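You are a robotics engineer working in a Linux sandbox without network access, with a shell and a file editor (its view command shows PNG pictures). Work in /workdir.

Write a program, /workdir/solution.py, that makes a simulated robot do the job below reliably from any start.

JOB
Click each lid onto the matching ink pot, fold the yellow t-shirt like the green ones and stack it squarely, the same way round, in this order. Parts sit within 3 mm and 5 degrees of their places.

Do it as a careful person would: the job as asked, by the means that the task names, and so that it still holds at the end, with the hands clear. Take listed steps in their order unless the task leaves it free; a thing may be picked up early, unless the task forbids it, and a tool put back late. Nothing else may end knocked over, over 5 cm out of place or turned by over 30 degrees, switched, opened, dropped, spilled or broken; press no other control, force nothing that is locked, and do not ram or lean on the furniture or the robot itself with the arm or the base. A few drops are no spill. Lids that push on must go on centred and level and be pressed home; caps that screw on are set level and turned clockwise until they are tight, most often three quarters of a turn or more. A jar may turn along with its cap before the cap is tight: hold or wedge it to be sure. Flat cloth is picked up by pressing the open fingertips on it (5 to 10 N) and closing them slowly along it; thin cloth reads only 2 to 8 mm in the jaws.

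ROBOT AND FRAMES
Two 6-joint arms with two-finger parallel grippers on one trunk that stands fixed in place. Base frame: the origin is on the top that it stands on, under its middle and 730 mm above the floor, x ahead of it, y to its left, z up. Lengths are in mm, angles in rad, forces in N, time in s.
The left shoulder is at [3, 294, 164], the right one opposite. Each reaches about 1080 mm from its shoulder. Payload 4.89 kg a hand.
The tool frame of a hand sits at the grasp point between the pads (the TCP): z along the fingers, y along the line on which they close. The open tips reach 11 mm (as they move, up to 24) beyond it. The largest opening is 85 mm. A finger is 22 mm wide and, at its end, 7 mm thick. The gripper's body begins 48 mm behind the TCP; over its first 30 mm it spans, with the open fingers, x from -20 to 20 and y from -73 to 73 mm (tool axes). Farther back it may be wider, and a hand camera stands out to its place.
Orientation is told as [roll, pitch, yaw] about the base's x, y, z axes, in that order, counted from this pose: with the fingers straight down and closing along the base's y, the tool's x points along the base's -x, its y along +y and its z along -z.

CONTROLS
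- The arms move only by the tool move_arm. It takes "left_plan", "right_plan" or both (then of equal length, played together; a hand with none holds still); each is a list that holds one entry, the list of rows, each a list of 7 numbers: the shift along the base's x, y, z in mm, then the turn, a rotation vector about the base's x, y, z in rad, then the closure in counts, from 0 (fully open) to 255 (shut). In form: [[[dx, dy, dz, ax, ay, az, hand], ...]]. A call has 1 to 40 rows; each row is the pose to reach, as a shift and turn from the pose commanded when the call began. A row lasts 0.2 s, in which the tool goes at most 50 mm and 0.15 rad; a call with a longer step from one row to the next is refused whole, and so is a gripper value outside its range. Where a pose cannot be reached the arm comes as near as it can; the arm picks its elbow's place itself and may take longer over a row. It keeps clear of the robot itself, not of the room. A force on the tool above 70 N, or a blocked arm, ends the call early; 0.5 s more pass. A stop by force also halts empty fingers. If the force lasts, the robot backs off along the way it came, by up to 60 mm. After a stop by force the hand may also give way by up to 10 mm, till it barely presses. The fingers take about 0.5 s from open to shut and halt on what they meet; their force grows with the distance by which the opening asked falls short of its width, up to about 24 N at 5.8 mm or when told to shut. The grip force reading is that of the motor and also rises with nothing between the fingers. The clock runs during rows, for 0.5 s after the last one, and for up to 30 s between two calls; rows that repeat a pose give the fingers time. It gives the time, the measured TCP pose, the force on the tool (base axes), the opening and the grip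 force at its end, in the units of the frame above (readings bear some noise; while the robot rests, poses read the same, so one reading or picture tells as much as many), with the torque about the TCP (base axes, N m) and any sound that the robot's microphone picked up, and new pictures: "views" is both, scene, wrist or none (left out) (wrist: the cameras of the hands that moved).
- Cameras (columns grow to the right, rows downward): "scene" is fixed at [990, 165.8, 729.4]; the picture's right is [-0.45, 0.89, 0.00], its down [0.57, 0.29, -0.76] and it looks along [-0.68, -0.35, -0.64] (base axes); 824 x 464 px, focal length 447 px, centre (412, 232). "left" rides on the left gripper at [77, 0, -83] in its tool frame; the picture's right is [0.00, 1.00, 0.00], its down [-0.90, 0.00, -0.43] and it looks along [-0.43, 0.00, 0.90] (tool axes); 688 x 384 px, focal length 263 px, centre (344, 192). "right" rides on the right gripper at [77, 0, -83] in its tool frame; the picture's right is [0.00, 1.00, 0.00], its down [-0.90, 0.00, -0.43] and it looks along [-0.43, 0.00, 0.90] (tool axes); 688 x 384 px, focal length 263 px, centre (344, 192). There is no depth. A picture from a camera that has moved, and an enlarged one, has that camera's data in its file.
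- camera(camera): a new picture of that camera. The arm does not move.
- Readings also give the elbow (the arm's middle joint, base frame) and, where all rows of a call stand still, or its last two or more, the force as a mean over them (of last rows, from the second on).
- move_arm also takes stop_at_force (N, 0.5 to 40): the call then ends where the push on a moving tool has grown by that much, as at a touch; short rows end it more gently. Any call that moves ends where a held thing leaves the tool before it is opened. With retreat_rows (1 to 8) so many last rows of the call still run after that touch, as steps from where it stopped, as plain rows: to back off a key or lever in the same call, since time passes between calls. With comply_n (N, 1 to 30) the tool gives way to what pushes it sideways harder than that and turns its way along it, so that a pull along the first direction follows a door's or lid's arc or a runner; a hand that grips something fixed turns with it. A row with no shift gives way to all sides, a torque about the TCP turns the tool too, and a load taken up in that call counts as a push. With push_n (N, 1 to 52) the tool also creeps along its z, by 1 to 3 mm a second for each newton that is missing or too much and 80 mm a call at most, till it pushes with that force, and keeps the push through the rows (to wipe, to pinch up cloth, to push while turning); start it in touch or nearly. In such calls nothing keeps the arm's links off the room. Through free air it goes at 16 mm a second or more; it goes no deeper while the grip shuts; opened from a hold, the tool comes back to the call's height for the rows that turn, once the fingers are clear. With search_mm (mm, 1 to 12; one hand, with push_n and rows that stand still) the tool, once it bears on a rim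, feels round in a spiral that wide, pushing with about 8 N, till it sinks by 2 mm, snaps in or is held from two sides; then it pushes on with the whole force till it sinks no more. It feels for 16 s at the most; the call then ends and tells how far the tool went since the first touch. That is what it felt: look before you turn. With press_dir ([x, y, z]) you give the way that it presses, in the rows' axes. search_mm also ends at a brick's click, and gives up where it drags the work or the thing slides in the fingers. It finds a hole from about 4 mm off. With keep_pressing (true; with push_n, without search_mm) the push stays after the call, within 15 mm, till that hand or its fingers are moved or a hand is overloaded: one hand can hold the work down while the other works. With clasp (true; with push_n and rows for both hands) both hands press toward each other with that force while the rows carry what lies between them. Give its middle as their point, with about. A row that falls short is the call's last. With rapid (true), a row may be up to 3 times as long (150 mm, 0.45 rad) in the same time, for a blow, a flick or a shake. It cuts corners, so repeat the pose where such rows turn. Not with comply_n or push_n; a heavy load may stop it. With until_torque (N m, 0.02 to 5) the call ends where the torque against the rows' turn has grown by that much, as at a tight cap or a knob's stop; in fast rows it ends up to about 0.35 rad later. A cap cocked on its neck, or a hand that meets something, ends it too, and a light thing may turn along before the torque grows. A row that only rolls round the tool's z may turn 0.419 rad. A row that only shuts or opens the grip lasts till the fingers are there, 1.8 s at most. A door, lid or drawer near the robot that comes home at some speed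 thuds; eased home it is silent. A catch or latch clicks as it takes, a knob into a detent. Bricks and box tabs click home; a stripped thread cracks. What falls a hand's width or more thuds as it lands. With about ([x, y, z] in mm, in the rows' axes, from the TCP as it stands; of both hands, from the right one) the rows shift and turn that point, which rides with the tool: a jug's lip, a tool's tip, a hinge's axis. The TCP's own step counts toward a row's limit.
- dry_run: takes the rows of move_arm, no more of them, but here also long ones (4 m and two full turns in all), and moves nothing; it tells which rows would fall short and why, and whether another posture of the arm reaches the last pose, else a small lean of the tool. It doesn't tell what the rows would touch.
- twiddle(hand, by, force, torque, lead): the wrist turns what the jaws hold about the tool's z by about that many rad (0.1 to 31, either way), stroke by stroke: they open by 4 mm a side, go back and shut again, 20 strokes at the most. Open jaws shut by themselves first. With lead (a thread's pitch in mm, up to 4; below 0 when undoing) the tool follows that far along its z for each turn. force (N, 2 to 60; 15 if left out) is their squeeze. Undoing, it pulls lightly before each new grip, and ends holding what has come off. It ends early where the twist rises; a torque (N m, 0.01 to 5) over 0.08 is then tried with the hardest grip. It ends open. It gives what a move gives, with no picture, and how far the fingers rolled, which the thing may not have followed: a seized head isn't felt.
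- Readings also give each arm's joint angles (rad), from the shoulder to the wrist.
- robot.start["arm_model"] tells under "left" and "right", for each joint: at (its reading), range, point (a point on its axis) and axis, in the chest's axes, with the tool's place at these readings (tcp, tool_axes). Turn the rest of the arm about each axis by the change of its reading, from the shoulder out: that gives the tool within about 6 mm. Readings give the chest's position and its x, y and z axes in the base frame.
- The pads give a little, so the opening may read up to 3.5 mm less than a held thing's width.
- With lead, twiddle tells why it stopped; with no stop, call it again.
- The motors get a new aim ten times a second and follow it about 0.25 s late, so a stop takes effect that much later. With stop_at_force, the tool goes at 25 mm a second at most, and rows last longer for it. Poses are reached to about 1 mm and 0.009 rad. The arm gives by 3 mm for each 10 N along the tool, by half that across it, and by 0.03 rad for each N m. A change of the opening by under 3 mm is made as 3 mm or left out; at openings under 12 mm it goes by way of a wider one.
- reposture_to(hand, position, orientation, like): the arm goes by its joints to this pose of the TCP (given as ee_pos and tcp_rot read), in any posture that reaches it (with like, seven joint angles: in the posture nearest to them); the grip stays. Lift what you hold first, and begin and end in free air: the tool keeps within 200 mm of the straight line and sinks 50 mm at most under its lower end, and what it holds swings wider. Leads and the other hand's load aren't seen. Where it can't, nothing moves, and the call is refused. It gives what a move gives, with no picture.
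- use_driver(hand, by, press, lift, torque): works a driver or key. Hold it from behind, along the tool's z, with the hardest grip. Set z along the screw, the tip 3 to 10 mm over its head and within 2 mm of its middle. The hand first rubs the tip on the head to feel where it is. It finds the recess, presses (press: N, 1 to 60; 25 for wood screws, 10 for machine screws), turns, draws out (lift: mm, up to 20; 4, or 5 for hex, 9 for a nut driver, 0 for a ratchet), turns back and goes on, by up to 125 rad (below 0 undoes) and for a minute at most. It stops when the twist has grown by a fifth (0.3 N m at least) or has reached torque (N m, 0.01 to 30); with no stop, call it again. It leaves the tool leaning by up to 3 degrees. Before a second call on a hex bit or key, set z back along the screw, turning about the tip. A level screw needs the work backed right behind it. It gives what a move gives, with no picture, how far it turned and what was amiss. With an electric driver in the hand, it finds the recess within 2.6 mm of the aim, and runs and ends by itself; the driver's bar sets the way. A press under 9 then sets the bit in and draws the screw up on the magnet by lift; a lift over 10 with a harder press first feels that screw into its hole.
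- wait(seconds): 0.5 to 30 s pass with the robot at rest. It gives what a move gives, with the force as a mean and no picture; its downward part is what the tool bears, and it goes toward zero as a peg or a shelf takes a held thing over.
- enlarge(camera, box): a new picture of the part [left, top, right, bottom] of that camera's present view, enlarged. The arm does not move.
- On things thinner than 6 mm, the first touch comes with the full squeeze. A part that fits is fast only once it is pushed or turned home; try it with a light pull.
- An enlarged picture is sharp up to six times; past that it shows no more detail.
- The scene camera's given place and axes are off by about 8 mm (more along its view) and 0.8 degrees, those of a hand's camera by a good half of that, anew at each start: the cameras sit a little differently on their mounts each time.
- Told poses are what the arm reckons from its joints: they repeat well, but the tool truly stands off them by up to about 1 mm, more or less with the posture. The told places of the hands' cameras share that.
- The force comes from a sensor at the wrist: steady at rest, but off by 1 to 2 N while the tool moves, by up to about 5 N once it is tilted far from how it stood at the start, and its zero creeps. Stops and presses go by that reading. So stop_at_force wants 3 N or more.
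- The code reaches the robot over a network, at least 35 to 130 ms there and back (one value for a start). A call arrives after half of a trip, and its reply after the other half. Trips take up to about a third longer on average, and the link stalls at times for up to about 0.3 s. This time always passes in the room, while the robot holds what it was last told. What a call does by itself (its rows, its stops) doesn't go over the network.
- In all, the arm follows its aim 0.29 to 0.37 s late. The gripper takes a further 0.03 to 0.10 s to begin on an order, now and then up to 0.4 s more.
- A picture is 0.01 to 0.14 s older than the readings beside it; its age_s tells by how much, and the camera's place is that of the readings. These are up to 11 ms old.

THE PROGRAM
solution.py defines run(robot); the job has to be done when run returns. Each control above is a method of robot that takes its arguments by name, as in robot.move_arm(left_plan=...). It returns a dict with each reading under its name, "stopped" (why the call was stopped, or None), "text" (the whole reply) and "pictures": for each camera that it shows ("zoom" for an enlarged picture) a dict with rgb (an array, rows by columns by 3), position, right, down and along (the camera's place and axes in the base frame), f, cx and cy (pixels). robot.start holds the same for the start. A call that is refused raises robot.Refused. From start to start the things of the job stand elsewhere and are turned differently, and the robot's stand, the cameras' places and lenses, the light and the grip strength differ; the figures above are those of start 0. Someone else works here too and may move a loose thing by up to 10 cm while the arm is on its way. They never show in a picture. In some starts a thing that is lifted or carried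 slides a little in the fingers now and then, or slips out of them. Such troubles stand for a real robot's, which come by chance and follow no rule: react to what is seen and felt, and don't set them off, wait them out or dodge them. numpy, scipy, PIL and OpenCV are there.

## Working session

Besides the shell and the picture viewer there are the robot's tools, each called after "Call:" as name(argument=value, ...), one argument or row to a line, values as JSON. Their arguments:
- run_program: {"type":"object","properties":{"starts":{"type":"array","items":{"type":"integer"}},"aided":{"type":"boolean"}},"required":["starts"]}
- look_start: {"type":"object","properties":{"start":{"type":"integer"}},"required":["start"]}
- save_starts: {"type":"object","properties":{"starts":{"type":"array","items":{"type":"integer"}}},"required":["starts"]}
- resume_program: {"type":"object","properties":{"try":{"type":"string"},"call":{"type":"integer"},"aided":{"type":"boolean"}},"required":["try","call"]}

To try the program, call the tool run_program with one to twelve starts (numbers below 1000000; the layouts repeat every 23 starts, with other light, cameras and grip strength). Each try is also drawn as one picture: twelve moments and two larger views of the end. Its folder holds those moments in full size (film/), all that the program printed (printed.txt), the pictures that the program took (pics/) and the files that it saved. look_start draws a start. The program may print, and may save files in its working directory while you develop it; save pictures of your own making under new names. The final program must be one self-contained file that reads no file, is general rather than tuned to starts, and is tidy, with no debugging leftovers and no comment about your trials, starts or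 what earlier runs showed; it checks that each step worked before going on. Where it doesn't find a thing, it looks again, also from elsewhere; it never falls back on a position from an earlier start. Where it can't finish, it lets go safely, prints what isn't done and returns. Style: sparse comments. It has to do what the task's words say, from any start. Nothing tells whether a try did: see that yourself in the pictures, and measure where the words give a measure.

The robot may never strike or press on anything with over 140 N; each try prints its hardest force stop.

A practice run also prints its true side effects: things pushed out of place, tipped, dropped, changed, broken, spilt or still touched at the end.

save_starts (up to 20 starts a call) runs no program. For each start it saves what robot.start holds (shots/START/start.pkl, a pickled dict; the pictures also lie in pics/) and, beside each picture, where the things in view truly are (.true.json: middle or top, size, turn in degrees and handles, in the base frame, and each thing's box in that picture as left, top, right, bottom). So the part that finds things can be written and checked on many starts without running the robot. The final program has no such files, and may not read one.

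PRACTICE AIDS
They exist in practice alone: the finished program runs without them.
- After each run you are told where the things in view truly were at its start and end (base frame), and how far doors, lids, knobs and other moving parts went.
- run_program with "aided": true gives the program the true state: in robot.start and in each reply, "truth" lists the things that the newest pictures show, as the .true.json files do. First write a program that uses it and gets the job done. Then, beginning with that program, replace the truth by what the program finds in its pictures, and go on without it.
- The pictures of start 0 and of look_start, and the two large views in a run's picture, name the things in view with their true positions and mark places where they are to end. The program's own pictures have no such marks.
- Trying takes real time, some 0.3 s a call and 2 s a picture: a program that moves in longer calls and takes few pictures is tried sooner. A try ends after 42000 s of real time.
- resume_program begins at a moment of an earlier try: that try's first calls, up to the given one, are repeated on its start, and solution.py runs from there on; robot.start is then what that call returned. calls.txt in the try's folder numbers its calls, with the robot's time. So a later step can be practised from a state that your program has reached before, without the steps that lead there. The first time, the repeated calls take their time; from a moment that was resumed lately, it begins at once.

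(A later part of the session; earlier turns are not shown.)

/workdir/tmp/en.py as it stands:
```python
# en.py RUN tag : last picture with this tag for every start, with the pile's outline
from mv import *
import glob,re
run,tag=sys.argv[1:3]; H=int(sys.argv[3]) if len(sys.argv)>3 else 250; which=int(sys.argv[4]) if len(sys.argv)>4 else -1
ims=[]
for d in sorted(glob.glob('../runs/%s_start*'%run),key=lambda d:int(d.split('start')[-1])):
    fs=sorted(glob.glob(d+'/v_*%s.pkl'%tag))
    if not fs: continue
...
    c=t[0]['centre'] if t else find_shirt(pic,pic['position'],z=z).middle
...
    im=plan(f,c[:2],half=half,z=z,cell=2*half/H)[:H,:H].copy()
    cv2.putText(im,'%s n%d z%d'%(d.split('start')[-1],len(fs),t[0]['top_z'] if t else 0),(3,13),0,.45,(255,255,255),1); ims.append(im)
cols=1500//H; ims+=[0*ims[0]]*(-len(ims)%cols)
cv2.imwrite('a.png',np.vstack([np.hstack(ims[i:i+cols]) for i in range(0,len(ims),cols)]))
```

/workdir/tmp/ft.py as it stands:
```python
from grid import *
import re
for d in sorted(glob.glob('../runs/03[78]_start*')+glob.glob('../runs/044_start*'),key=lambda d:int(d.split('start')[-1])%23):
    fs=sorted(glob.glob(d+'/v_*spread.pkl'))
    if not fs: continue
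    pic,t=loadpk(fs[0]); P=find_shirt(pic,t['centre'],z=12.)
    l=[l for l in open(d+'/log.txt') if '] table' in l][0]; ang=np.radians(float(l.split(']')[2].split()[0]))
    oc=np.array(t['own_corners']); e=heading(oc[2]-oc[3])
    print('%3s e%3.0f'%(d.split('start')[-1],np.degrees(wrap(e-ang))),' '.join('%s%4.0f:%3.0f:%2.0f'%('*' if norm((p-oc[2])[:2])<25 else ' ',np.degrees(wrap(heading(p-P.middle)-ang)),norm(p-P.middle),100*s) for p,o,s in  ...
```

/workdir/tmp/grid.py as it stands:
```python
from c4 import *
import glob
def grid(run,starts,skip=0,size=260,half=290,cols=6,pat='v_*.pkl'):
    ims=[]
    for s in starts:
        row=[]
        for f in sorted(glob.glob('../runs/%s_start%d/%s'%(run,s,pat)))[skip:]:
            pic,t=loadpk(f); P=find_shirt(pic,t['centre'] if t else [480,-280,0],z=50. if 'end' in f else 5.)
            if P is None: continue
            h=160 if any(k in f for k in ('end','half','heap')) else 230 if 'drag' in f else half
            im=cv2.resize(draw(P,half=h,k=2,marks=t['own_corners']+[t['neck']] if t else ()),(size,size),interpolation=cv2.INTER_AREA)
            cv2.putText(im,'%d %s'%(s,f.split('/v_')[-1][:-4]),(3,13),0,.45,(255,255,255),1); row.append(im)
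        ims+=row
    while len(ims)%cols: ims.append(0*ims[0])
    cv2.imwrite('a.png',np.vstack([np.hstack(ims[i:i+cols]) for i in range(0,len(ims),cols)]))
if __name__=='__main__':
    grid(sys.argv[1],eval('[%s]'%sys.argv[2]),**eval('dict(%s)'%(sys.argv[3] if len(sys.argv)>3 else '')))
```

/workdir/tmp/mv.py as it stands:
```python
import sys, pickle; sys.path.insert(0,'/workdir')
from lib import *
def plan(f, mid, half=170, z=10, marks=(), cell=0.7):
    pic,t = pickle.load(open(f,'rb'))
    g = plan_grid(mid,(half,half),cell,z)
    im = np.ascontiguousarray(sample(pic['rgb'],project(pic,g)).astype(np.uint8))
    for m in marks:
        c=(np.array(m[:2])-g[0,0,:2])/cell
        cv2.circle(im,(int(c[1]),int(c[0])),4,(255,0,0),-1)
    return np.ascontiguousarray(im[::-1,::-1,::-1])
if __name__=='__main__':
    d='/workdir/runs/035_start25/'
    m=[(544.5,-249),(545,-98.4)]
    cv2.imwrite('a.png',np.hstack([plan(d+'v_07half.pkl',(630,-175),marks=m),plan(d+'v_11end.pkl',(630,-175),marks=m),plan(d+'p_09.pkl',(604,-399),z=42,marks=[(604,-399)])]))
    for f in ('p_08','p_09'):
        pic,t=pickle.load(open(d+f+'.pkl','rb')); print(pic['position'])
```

```bash
cd /workdir && grep -E "goals|body|forward|draw|strip|ready" runs/044_start148*/log.txt | cut -c1-420; cd tmp && timeout 500 python ft.py 2>&1 | grep -v '^collar' | cut -c1-150
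```

```text
[475] goals [(np.float64(16.6), array([ 586.5, -209.5]), 173), (np.float64(17.3), array([ 582.2, -232.7]), 166), (np.float64(18.4), array([ 575.1, -275.2]), 159), (np.float64(18.7), array([ 532.2, -232.7]), 166), (np.float64(20.7), array([ 597.9, -196. ]), 180), (np.float64(28.5), array([ 525.1, -275.2]), 159), (np.float64(65.9), array([ 596.5, -182.4]), 187), (np.float64(66.0), array([ 536.5, -199.5]), 173), (np.flo
[495] body 0.43 [inf inf] 0.0 196 26660.0 [-189.4 -526.9] 148
[495] ready 0.20013379717128438
[650] body 0.68 [inf inf] 0.0 86 44176.0 [ -84.2 -432.4] 168
[651] ready 17.518575162121447
[1108] draw 240.41944646194702 [178.9 213.3]
[1109] ready 4.778940556664316
[1477] body 0.99 [15.  4.] 0.0 456 139232.0 [ 550.8 -198.4] -4
[1491] ready 2.7157182081684654
[1741] ready 7.18069207966244
[2058] ready inf
[2058] strip 430.483468504032 176.1259505564597 {1: (np.float64(98.24670645682855), np.float64(434.94104264263194)), -1: (np.float64(-83.4677513295415), np.float64(415.4588250949525))}
[2065] ready inf
    if self.fold_half(self.fold_sides(body), body.lie):
 92 e 10 *  -5:102:15   149: 96:17  -165:110:23
115 e 11 *  -5:102:15   149: 97:18  -165:110:22
 93 e 37 *  21:101:15   116: 97:11   177: 96:17  -138:109:23
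139 e 37 *  22:100:15   115: 98:11   177: 97:18  -139:109:23
 94 e 20 *   5:101:15   100: 95: 9   158: 94:15  -155:107:21
140 e 20 *   6:101:15   100: 96:10   160: 95:16  -155:110:22
 95 e 28 *  11:103:17   106: 97:10   169: 92:16  -145:110:22
118 e 28 *  11:101:16   105: 99:11   169: 95:17  -145:109:23
119 e 13 *  -1:102:16    95: 97: 9   152: 95:17  -162:109:22
 96 e 13 *  -3:100:15    91: 98:10   152: 95:16  -162:109:23
143 e 45 *  28:102:14  -174: 96:17  -130:111:23
 98 e 25 *  10:103:15   104: 96:11   165: 94:16  -149:110:22
144 e 25 *   9:100:14   104: 96:10   163: 94:15  -152:106:21
 99 e  7 *  -7:103:15    84: 97:10   147: 96:17  -169:110:21
123 e 16 *   1:101:15    93: 97:10   156: 94:16  -158:109:21
124 e 27 *  13:102:15   106: 96:10   166: 95:17  -150:109:23
101 e 27 *  11:100:15   106: 97:10   165: 97:17  -150:108:23
102 e 30 *  13:102:16   108: 98: 9   170: 94:16  -144:110:23
148 e 30 *  16:100:14   108: 98:11   170: 97:18  -146:111:24
103 e 21 *   6:100:14   100: 98:10   161: 96:17  -154:110:23
127 e 19 *   4:102:15    98: 97:10   158: 92:15  -155:108:22
128 e 27 *  10:100:15   105: 98:11   168: 95:16  -148:110:23
152 e 18 *   4:101:14    98: 96: 9   156: 96:17  -158:110:22
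130 e 35 *  20:103:15   114: 97: 9   174: 96:17  -139:111:23
153 e 35 *  22:100:15   175:100:19  -142:110:23
131 e 37 *  22:101:15   115: 98:11   177: 97:18  -137:111:24
155 e 26 *  11:101:16   105: 99:11   166: 96:16  -148:110:22
110 e 10 *  -6:103:16    87: 97:10   149: 95:16  -166:109:21
156 e 10 *  -7:102:17   149: 94:15  -164:109:20  -119:105: 9
157 e 11 *  -5:101:15   150: 94:15  -163:108:22
112 e  2 * -15:101:15    80: 97:10   143: 96:17  -173:112:23
135 e  2 * -13:102:16    82: 96:10   141: 96:16  -175:108:20  -123:103:10
159 e 31 *  14:100:15   109: 98:10   172: 92:15  -142:111:24
160 e -1 * -15:101:15    76: 98:10   139: 96:18  -176:110:21
```

```bash
cd /workdir/tmp && python mf.py 044 -1 | grep -v ^collar; python sm.py 044 | cut -c1-260; python en.py 044 home 330 >/dev/null; cat mf.py
```

```text
 139 edges [ 8 -1 -1 -5] box 189 x 221 ang -1.2 mid -5 -3 true -3 +7 out 5 collar 8 top 79.0
 140 edges [-1  5  4 -4] box 185 x 218 ang -4.4 mid +0 -6 true +2 +1 out 4 collar 4 top 75.0
 143 edges [ 3  5  3 -9] box 194 x 223 ang -0.9 mid -0 -7 true +0 +4 out 2 collar 2 top 71.0
 144 edges [10  0 -2 -3] box 192 x 220 ang +2.6 mid -6 -4 true -5 +6 out 1 collar 4 top 78.0
 152 edges [ 6  0 -2 -2] box 188 x 223 ang -0.3 mid -3 -2 true -2 +6 out 4 collar -8 top 73.0
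 153 edges [ 8  4 -3 -3] box 193 x 221 ang -2.0 mid -4 -3 true -2 +9 out 4 collar -10 top 72.0
 155 edges [-1 20  0 -1] box 197 x 225 ang -2.8 mid +6 -2 true +3 +8 out 10 collar -12 top 84.0
 156 edges [ 6 13 -1  0] box 201 x 226 ang -0.7 mid +1 -3 true +2 +5 out 6 collar 0 top 77.0
 157 edges [ 8 -8  1  2] box 181 x 225 ang +5.0 mid -9 -1 true -8 +8 out 4 collar 0 top 79.0
 159 edges [-3  4 -5  4] box 176 x 225 ang -2.1 mid +1 +1 true +2 +14 out 8 collar -22 top 78.0
139 (276) B- 4.0 B- 7.9/7.9 spa445 dra260 4.0/2.5 B.99:13/5 3.6/2.9 3.2/2.9 bul5 st440x178 2.9/3.6 bu215x182 sh-89,13 sh30,198 7.2/8.3 bu221x187 M0.28/0.40 sh-33,-186 sh92,-16 bu222x187 (3350)
140 (265) B- 4.8 B- 8.4/4.5 spa446 dra255 3.1/2.8 B.0:8/2 3.1/2.8 3.1/2.8 bul1 st442x178 2.8/2.8 bu218x185 sh-60,-1 sh-4,160 6.4/6.7 bu218x184 M0.34/0.42 sh1,-154 sh62,0 bu219x182 (2970)
143 (305) B- 6.5 B- 4.7/3.9 spa446 dra260 2.3/2.9 B.0:15/3 for74 3.9/2.9 B.0:11/5 4.4/3.1 2.3/2.9 bul6 st440x180 2.3/3.6 bu218x191 sh-82,87 7.5/7.5 bu223x194 M0.29/0.20 sh79,-86 bu225x193 (3398)
144 (282) B- 3.5 B- 4.8/4.8 spa447 dra248 2.9/2.6 B.95:160/4 for190 2.6/2.9 B.99:14/5 3.2/2.9 3.8/3.2 bul3 st434x187 2.9/4.8 STOP: bu216x188 sh-89,-10 sh-25,219 7.7/6.7 bu220x192 M0.33/0.30 sh18,-208 sh93,8 bu218x190 (3409)
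148 (266) B- 3.2 B- 8.1/6.9 spa446 dra240 3.7/2.8 B.99:15/4 4.4/3.7 3.7/3.7 bul11 st430x176 <run_path>.Unfinished: the shirt's hem is out of reach (2072)
152 (309) B- 4.4 B- 6.8/6.0 spa446 dra241 3.2/2.4 B.98:14/4 3.2/3.2 2.8/2.0 bul1 st440x185 7.6/3.2 bu217x190 sh-119,-14 sh-24,198 7.2/7.6 bu222x188 M0.21/0.36 sh20,-193 sh122,13 bu219x188 (3291)
153 (366) B- 4.1 B- 8.1/4.9 spa446 dra260 3.5/3.5 B.97:12/6 for70 2.4/2.4 B.0:7/5 4.3/2.7 2.7/3.5 bul1 st444x179 4.3/3.2 bu225x186 sh-42,42 8.1/7.3 bu219x192 M0.33/0.34 sh38,-40 bu221x192 (3495)
155 (342) B- 2.4 B- 4.8/6.8 spa445 dra260 3.3/2.4 B.97:11/4 3.5/5.5 3.3/3.3 bul4 st433x183 2.9/2.9 bu223x198 sh-150,4 sh4,180 6.8/5.9 bu226x197 M0.69/0.68 sh-6,-176 sh148,-5 bu224x196 (3269)
156 (281) B- 4.0 B- 7.2/4.0 spa446 dra260 7.9/1.9 B.97:143/4 for173 2.4/2.9 B.99:17/4 3.1/5.2 3.1/3.1 bul5 st435x188 1.6/7.9 bu219x190 sh-150,-0 sh0,240 6.5/6.0 bu226x200 M0.62/0.45 sh-0,-236 sh134,0 bu227x199 (3662)
157 (373) B- 4.4 B- 7.2/6.4 spa447 dra254 4.0/2.8 B.0:13/5 4.0/3.2 2.8/3.6 bul5 st434x168 3.6/2.0 bu217x181 sh-19,199 8.4/7.2 bu224x181 M0.43/0.32 sh17,-192 bu224x181 (3527)
159 (284) B- 3.5 B- 8.4/6.3 spa446 dra245 2.4/3.1 B.94:142/4 for172 3.5/2.4 B.98:11/5 3.1/3.8 B.99:10/6 4.5/3.1 3.8/3.1 bul3 st433x165 2.4/3.8 STOP: bu213x169 sh-120,3 sh6,220 7.3/7.3 bu224x177 M0.18/0.62 sh-8,-216 sh121,-4 bu224x175 (3531)
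160 (323) B- 4.8 B- 8.5/8.5 STOP: LOST B- 2.5 B- 3.2/8.8 STOP: spa441 dra260 7.2/2.0 B- 3.2/3.2 STOP: spa448 B- 7.5/3.5 STOP:stops so far: 1', 'stopped in row 12 (left hand): the arm was blocke spa390 B.96:162/14 dra166 3.2/2.5 B.0:151/15 dra65 4.0 B.0:147/14 
# mf.py RUN [index] : neatness of lays against the true pile
from grid import *
import re
which=int(sys.argv[2]) if len(sys.argv)>2 else 0
for d in sorted(glob.glob('../runs/%s_start*'%sys.argv[1]),key=lambda d:int(d.split('start')[-1])):
    fs=sorted(glob.glob(d+'/v_*end.pkl'))
    if not fs: continue
    pic,t=loadpk(fs[which]); P=find_shirt(pic,t['centre'],z=57.,folded=True)
    l=[l for l in open(d+'/log.txt') if 'truth laid' in l][which]
    g=eval(l[l.index('[(['):]); tp=Lie(g[0][0],np.radians(g[0][1]))
    lie,L,W=box_of(P,tp)
    a,dn=tp.local(P.outline*[1,1,0]); c=collar_of(P,lie)
    mid=tp.local(lie.spot(0,L/2))
    print('%4s'%d.split('start')[-1],'edges',np.round([-a.min()-94.5,a.max()-94.5,-dn.min()-114.5,dn.max()-114.5]).astype(int),'box %.0f x %.0f'%(W,L),'ang %+.1f'%np.degrees(wrap(lie.angle-tp.angle)),'mid %+.0f %+.0f'%mid,'true %+.0f %+.0f'%tp.local(at(t['centre'],0)),'out %.0f'%(np.abs(lie.local(P.outline)[0]).max()-W/2),'collar',c is not None and round(lie.local(c)[0]),'top',t['top_z'])
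```

View /workdir/tmp/a.png

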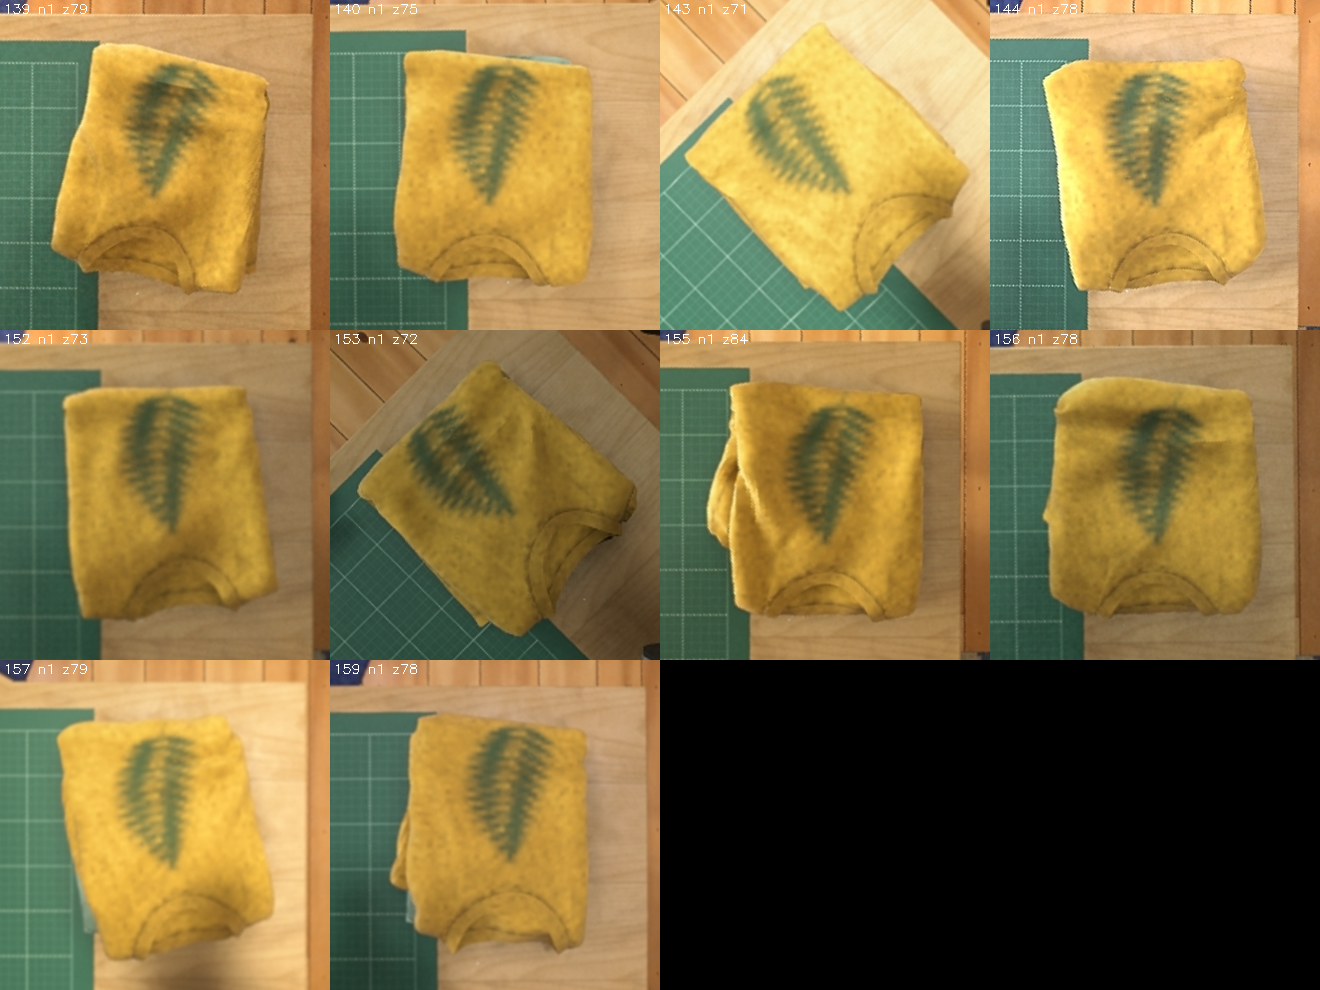

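```bash
cd /workdir/tmp && python en.py 044 half 300 >/dev/null; cp a.png b.png; python zz.py 044 carry 200 >/dev/null; cat zz.py; cat en.py; cat grid.py
```

```text
# zz.py RUN tag [H] [starts]
import cv2,glob,sys,numpy as np
run,tag=sys.argv[1:3]; H=int(sys.argv[3]) if len(sys.argv)>3 else 250
ims=[]
for d in sorted(glob.glob('../runs/%s_start*'%run),key=lambda d:int(d.split('start')[-1])):
    if len(sys.argv)>4 and d.split('start')[-1] not in sys.argv[4].split(','): continue
    for t in tag.split(','):
        fs=sorted(glob.glob(d+'/z_*%s.png'%t))
        if not fs: continue
        im=cv2.imread(fs[0]); h,w=im.shape[:2]; im=cv2.resize(im[:,(w-h)//2:(w+h)//2],(H,H),interpolation=cv2.INTER_AREA)
        cv2.putText(im,d.split('start')[-1],(3,13),0,.45,(255,255,255),1); ims.append(im)
cols=1500//H; ims+=[0*ims[0]]*(-len(ims)%cols)
cv2.imwrite('a.png',np.vstack([np.hstack(ims[i:i+cols]) for i in range(0,len(ims),cols)]))
# en.py RUN tag : last picture with this tag for every start, with the pile's outline
from mv import *
import glob,re
run,tag=sys.argv[1:3]; H=int(sys.argv[3]) if len(sys.argv)>3 else 250; which=int(sys.argv[4]) if len(sys.argv)>4 else -1
ims=[]
for d in sorted(glob.glob('../runs/%s_start*'%run),key=lambda d:int(d.split('start')[-1])):
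    fs=sorted(glob.glob(d+'/v_*%s.pkl'%tag))
    if not fs: continue
    f=fs[which]; pic,t=pickle.load(open(f,'rb')); z=58 if tag in('end','home') else 10
    c=t[0]['centre'] if t else find_shirt(pic,pic['position'],z=z).middle
    half=160 if tag in('end','half','home') else 250
    im=plan(f,c[:2],half=half,z=z,cell=2*half/H)[:H,:H].copy()
    cv2.putText(im,'%s n%d z%d'%(d.split('start')[-1],len(fs),t[0]['top_z'] if t else 0),(3,13),0,.45,(255,255,255),1); ims.append(im)
cols=1500//H; ims+=[0*ims[0]]*(-len(ims)%cols)
cv2.imwrite('a.png',np.vstack([np.hstack(ims[i:i+cols]) for i in range(0,len(ims),cols)]))
from c4 import *
import glob
def grid(run,starts,skip=0,size=260,half=290,cols=6,pat='v_*.pkl'):
    ims=[]
    for s in starts:
        row=[]
        for f in sorted(glob.glob('../runs/%s_start%d/%s'%(run,s,pat)))[skip:]:
            pic,t=loadpk(f); P=find_shirt(pic,t['centre'] if t else [480,-280,0],z=50. if 'end' in f else 5.)
            if P is None: continue
            h=160 if any(k in f for k in ('end','half','heap')) else 230 if 'drag' in f else half
            im=cv2.resize(draw(P,half=h,k=2,marks=t['own_corners']+[t['neck']] if t else ()),(size,size),interpolation=cv2.INTER_AREA)
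            cv2.putText(im,'%d %s'%(s,f.split('/v_')[-1][:-4]),(3,13),0,.45,(255,255,255),1); row.append(im)
        ims+=row
    while len(ims)%cols: ims.append(0*ims[0])
    cv2.imwrite('a.png',np.vstack([np.hstack(ims[i:i+cols]) for i in range(0,len(ims),cols)]))
if __name__=='__main__':
    grid(sys.argv[1],eval('[%s]'%sys.argv[2]),**eval('dict(%s)'%(sys.argv[3] if len(sys.argv)>3 else '')))
```

View /workdir/tmp/b.png

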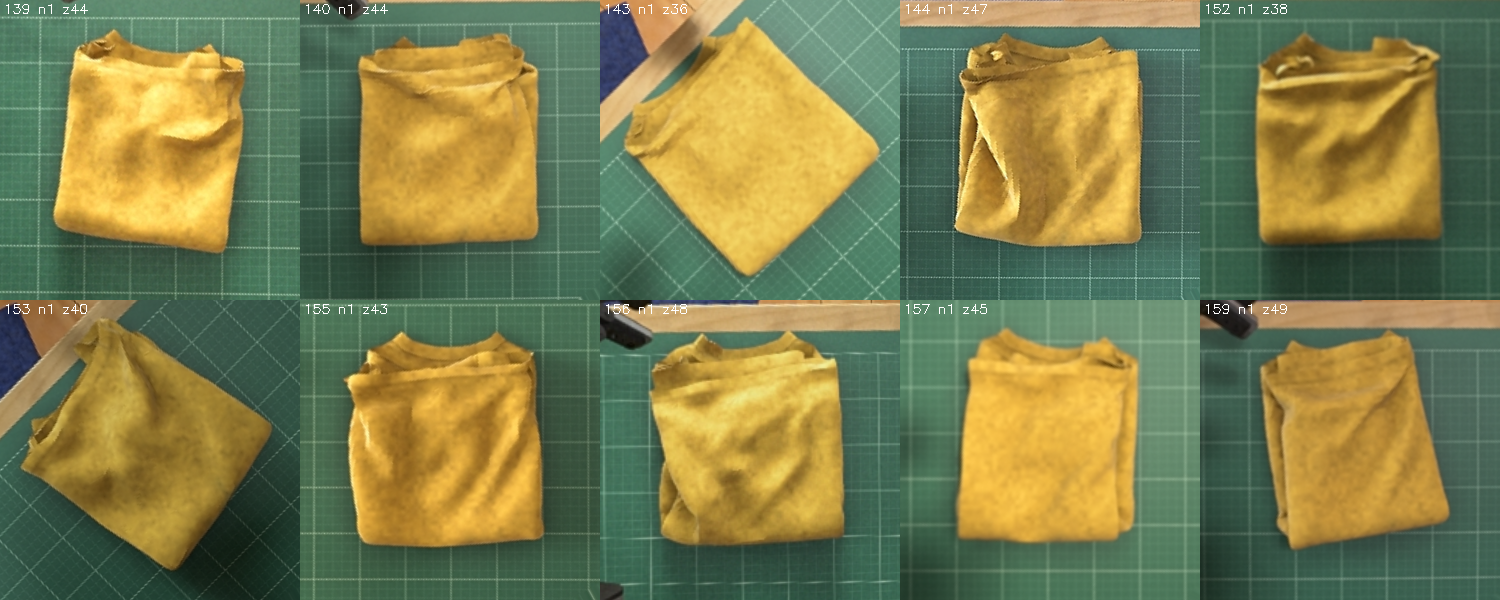

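View /workdir/tmp/a.png

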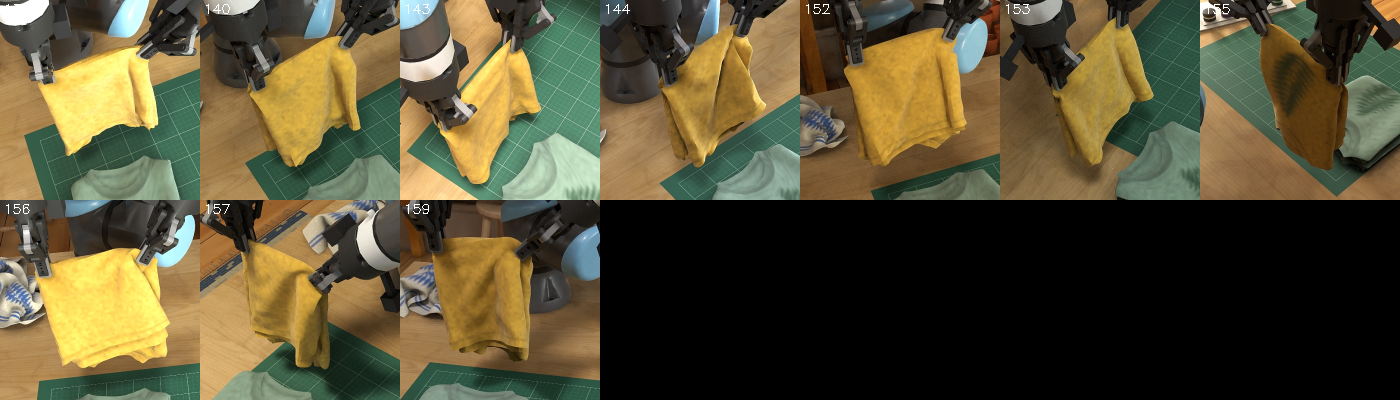

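```bash
cd /workdir && cat src/x10.py src/x11.py src/x9.py; tail -32 runs/044_start155/calls.txt | cut -c1-110; grep -E "table|pile|misfit|truth" runs/044_start155/log.txt | cut -c1-220
```

```text
HOME = False

def run(robot):
    try:
        A = Arms(Spy(robot))
        S = Shirt(A, [np.array([571., 111, 21]) + 52 * k * level(np.radians(17)) for k in range(-2, 3)])
        S.choose_goals = lambda: 0
        S.survey(); S.spot = at((530, -180), 0)
        shirt = S.look(tag='side')
        S.stack(S.fold_half(shirt, Lie((745, -172), np.pi)))
    except Exception:
        import traceback
        say(traceback.format_exc()[-700:])
    say('end t=%.0f' % S.arms.last['time_s'])

_n = start_no()
if _n % 2: HEMIN, HEMSCOOP = 14., -0.17
if _n % 4 > 1: SCOOP = 0.

def quick(robot):
    A = Arms(Spy(robot))
    t = truth(robot.start, 'ink pot strip')[0]
    S = Shirt(A, [np.array(t['centre']) + 52 * k * level(np.radians(t['yaw'] - 90)) for k in range(-2, 3)])
    S.survey()
    return A, S
def run(robot):
    global SHORT, TRIES, HEMEND, BITE
    n = start_no(); TRIES = 6
    if n in (2, 4, 0, 1): SHORT = 50.
    if n in (2, 25, 13, 15, 3, 12): HEMEND, BITE = 24., 37.
    else: HEMEND, BITE = 36., 46.
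    try:
        A, S = quick(robot)
        body = S.spread()
        S.stack(S.fold_half(S.fold_sides(body), body.lie))
    except Exception:
        import traceback
        say(traceback.format_exc()[-700:])
    say('end t=%.0f' % S.arms.last['time_s'])
219 522.7 s camera
220 532.3 s move_arm
221 535.6 s move_arm
222 535.7 s dry_run
223 537.1 s move_arm
224 539.6 s move_arm
225 547.3 s move_arm
226 547.4 s camera
227 547.4 s enlarge
228 553.2 s move_arm
229 555.4 s move_arm
230 558.4 s move_arm
231 558.5 s camera
232 558.9 s camera
233 567.9 s move_arm
234 575.0 s move_arm
235 575.1 s dry_run
236 580.5 s move_arm
237 582.0 s move_arm
238 584.9 s move_arm
239 586.9 s move_arm
240 590.5 s move_arm
241 590.6 s dry_run
242 596.0 s move_arm
243 597.5 s move_arm
244 600.1 s move_arm
245 602.0 s move_arm
246 606.8 s move_arm
247 606.8 s camera
248 607.2 s camera
249 607.3 s camera
250 607.4 s enlarge
[342] table [ 573.7 -264.3    0. ] 0.0 552.0 441.9999694824219 221.99998474121094 253.99998474121094
[348] pile 0.82 [ 659.8 -636.3] -0.9 [([663.0, -640.0], -1.0), ([664.0, -641.0], -4.0)]
[2312] pile 0.83 [ 660.7 -637.3] -1.4 [([663.0, -640.0], -1.0), ([664.0, -641.0], -4.0)]
[2401] pile 0.84 [ 518.1 -455.2] -2.1 [([519.0, -458.0], -2.0), ([519.0, -458.0], -5.0)]
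[2990] truth laid corners [[89.0, -104.0], [-87.0, -110.0], [-87.0, 103.0], [91.0, 108.0]] neck [  -0.  -115.1] top 84.0 [([519.0, -458.0], -2.0), ([519.0, -458.0], -5.0)]
[2990] misfit [17.1  0.5  1.7 -1.7] -3 197 226 10 -12
[3267] truth home corners [[89.0, -107.0], [-87.0, -110.0], [-87.0, 103.0], [92.0, 107.0]] neck [  -0. -115.] top 84.0 [([653.0, -631.0], -1.0), ([651.0, -630.0], -3.0)]
```

```bash
cd /workdir/tmp && python zz.py 044 carry 370 139,140,156,159 >/dev/null; for s in 139 140 143 144 152 153 155 156 157 159; do echo -n "$s "; grep pinch ../runs/044_start$s/log.txt | tail -1 | sed 's/array//g' | cut -c14-150; done
```

```text
139 {'right': (([1., 0., 0., 1.]), ([ 457.9, -257.5,    7.4]), 7.2), 'left': (([0. , 0.6, 0.8, 0.5]), ([ 481.6, -108.9,    8.1]), 8.3)} []
140 {'right': (([1., 0., 0., 1.]), ([ 528.3, -278.1,    7.4]), 6.4), 'left': (([0. , 0.6, 0.8, 0.5]), ([ 521.3, -125.7,    7. ]), 6.7)} []
143 {'right': (([1. , 0. , 0. , 0.5]), ([ 509.8, -144.1,    7.7]), 7.5), 'left': (([0. , 0.3, 0.3, 1. ]), ([398.8, -25.2,   6.3]), 7.5)} []
144 {'right': (([1., 0., 0., 1.]), ([ 602.3, -253.5,    7.2]), 7.7), 'left': (([0. , 0.3, 0.6, 0.5]), ([609.6, -96.4,   6.1]), 6.7)} []
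152 {'right': (([1., 0., 0., 1.]), ([ 574.4, -296.8,    7.1]), 7.2), 'left': (([0. , 0.3, 0.6, 0.5]), ([ 568.1, -140.8,    7. ]), 7.6)} []
153 {'right': (([1. , 0. , 0. , 0.5]), ([475.8, -81.4,   7.5]), 8.1), 'left': (([0. , 0.3, 0.3, 1. ]), ([348.6,   4.1,   6.6]), 7.3)} []
155 {'right': (([1., 0., 0., 1.]), ([ 554.8, -298.7,    7. ]), 6.8), 'left': (([0. , 0.6, 0.8, 0.5]), ([ 550.1, -135.5,    6.7]), 5.9)} []
156 {'right': (([1., 0., 0., 1.]), ([ 613.5, -259.4,    7.1]), 6.5), 'left': (([0. , 0.6, 0.6, 0.5]), ([ 607.6, -102.1,    4.4]), 6.0)} []
157 {'right': (([1., 0., 0., 1.]), ([ 446.7, -293.8,    5.8]), 8.4), 'left': (([0. , 0.6, 0.8, 1. ]), ([ 447.1, -141.9,    7.9]), 7.2)} []
159 {'right': (([1., 0., 0., 1.]), ([ 623.3, -263. ,    6.7]), 7.3), 'left': (([0. , 0.6, 0.8, 0.5]), ([ 597.2, -121.4,    6.5]), 7.3)} []
```

View /workdir/tmp/a.png

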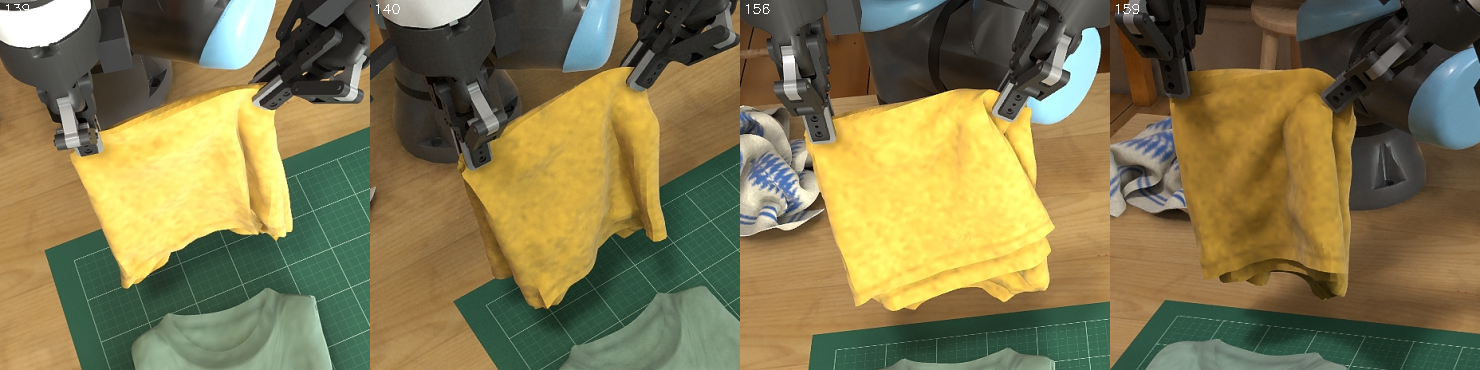

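```bash
cd /workdir && ls runs | sed 's/_start.*//' | uniq -c | tail -14 | tr '\n' ' '; echo; grep -l -E "left the tool|LOST" runs/03[0-9]_*/log.txt runs/04*/log.txt; grep -h -E "left the tool" runs/03[5-9]_*/log.txt runs/04*/log.txt | sed 's/array//g' | cut -c1-330 | head; ls runs/044_start160; grep -E "pair|LOST|span|pinch|move False" runs/044_start160/log.txt | sed 's/array//g' | cut -c1-200 | head -20
```

```text
      8 031      12 032      12 033       1 034       1 035       1 036      12 037      12 038       1 039       1 040       1 041       1 042       1 043      12 044 
runs/031_start48/log.txt
runs/037_start102/log.txt
runs/037_start96/log.txt
runs/038_start131/log.txt
runs/044_start160/log.txt
[95] picked right [45.  0.] 0.0 ['stopped in row 5 (right hand): the held thing left the tool; the commanded pose is now the measured one']
[269] picked left [60.  0.] 0.0 ['stopped in row 3 (left hand): the held thing left the tool; the commanded pose is now the measured one']
[362] picked left [225.   0.] 0.0 ['stopped in row 4 (left hand): the held thing left the tool; the commanded pose is now the measured one']
calls.txt
film
film.png
log.txt
p_01.pkl
pics
printed.txt
solution.py
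v_02spread.pkl
v_03spread.pkl
v_04spread.pkl
v_05spread.pkl
v_07T.pkl
v_08T.pkl
v_09spread.pkl
v_11spread.pkl
v_12spread.pkl
v_14spread.pkl
v_15spread.pkl
v_16spread.pkl
v_17spread.pkl
v_18spread.pkl
v_19spread.pkl
z_06hang.png
z_10hang.png
z_13hang.png
z_20end.png
[510] pinch {'right': (([0., 0., 0., 1.]), ([ 372.6, -528.4,    7.1]), 4.8)} []
[590] pair ['hem0:112', 'cuff2:32'] apart 258
[813] pinch {'left': (([1. , 0. , 0.6, 0.5]), ([ 412.5, -311.4,    3. ]), 8.5), 'right': (([ 1. ,  0. , -0.3,  0.5]), ([ 441.9, -548.5,    7.5]), 8.5)} []
[950] move False {'left': (([468.6, -51.4, 356.4]), 0.0, ([ 0.4,  0.9, -1. ])), 'right': (([ 468.9, -349.3,  355.5]), 4.8, ([ 0.6, -1.7,  0. ]))} ["stopped in row 10 (right hand): the force on the too
[950] note LOST
[1130] pair ['cuff2:12', 'hem0:15'] apart 254
[1373] pinch {'right': (([1., 0., 0., 1.]), ([ 485.4, -338.1,    5.3]), 2.5)} []
[1494] pair ['hem0:14', 'cuff2:88'] apart 236
[1801] pinch {'left': (([0. , 0. , 0.6, 0.5]), ([ 605.7, -209.5,    4.4]), 3.2), 'right': (([ 1. ,  0. , -0.3,  0.5]), ([ 557.4, -432.1,    8.4]), 8.8)} []
[2013] move False {'left': (([468. ,  21.4, 356.3]), 2.8, ([ 0.6, -2. , -1.1])), 'right': (([ 468.4, -420. ,  355.3]), 5.2, ([0.5, 1.5, 0.3]))} ["stopped in row 24 (right hand): the force on the tool 
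[2013] span 441.41525093500263 447.0
[2310] pinch {'right': (([ 1. ,  0. , -0.3,  0.5]), ([ 763.9, -382.5,    5.1]), 7.2), 'left': (([0. , 0. , 0.3, 1. ]), ([754.8, -63.5,   3.8]), 2.0)} []
[2436] pair ['hem1:9', 'cuff3:7'] apart 254
[2553] pinch {'left': (([1. , 0. , 0.3, 0. ]), ([ 671.2, -105.5,    1.2]), 3.2), 'right': (([1. , 0. , 0. , 0.5]), ([ 461.2, -203.6,    1.7]), 3.2)} []
[2791] move False {'left': (([304.7, 107. , 445.6]), 2.8, ([-0.8, -0.6, -1. ])), 'right': (([  73.4, -276.4,  444.6]), 3.2, ([0.7, 0.2, 0.2]))} ["right hand out of reach, approached as far as the arm 
[2791] span 447.7324157270779 490
[3080] pair ['cuff2:15', 'cuff3:16'] apart 440
[3334] pinch {'left': (([0., 0., 0., 1.]), ([ 412.6, -111.1,    2.1]), 7.5), 'right': (([1. , 0. , 0.3, 1. ]), ([ 488. , -502.4,    2.2]), 3.5)} []
[3507] move False {'left': (([ 138. , -261.9,  443. ]), 4.0, ([-0.7, -0.2, -0.6])), 'right': (([ 339.4, -595.6,  446.4]), 3.2, ([-0.2, -0.2, -0.4]))} ['stops so far: 1', 'stopped in row 12 (left hand)
[3507] span 389.7590214408025 490
```

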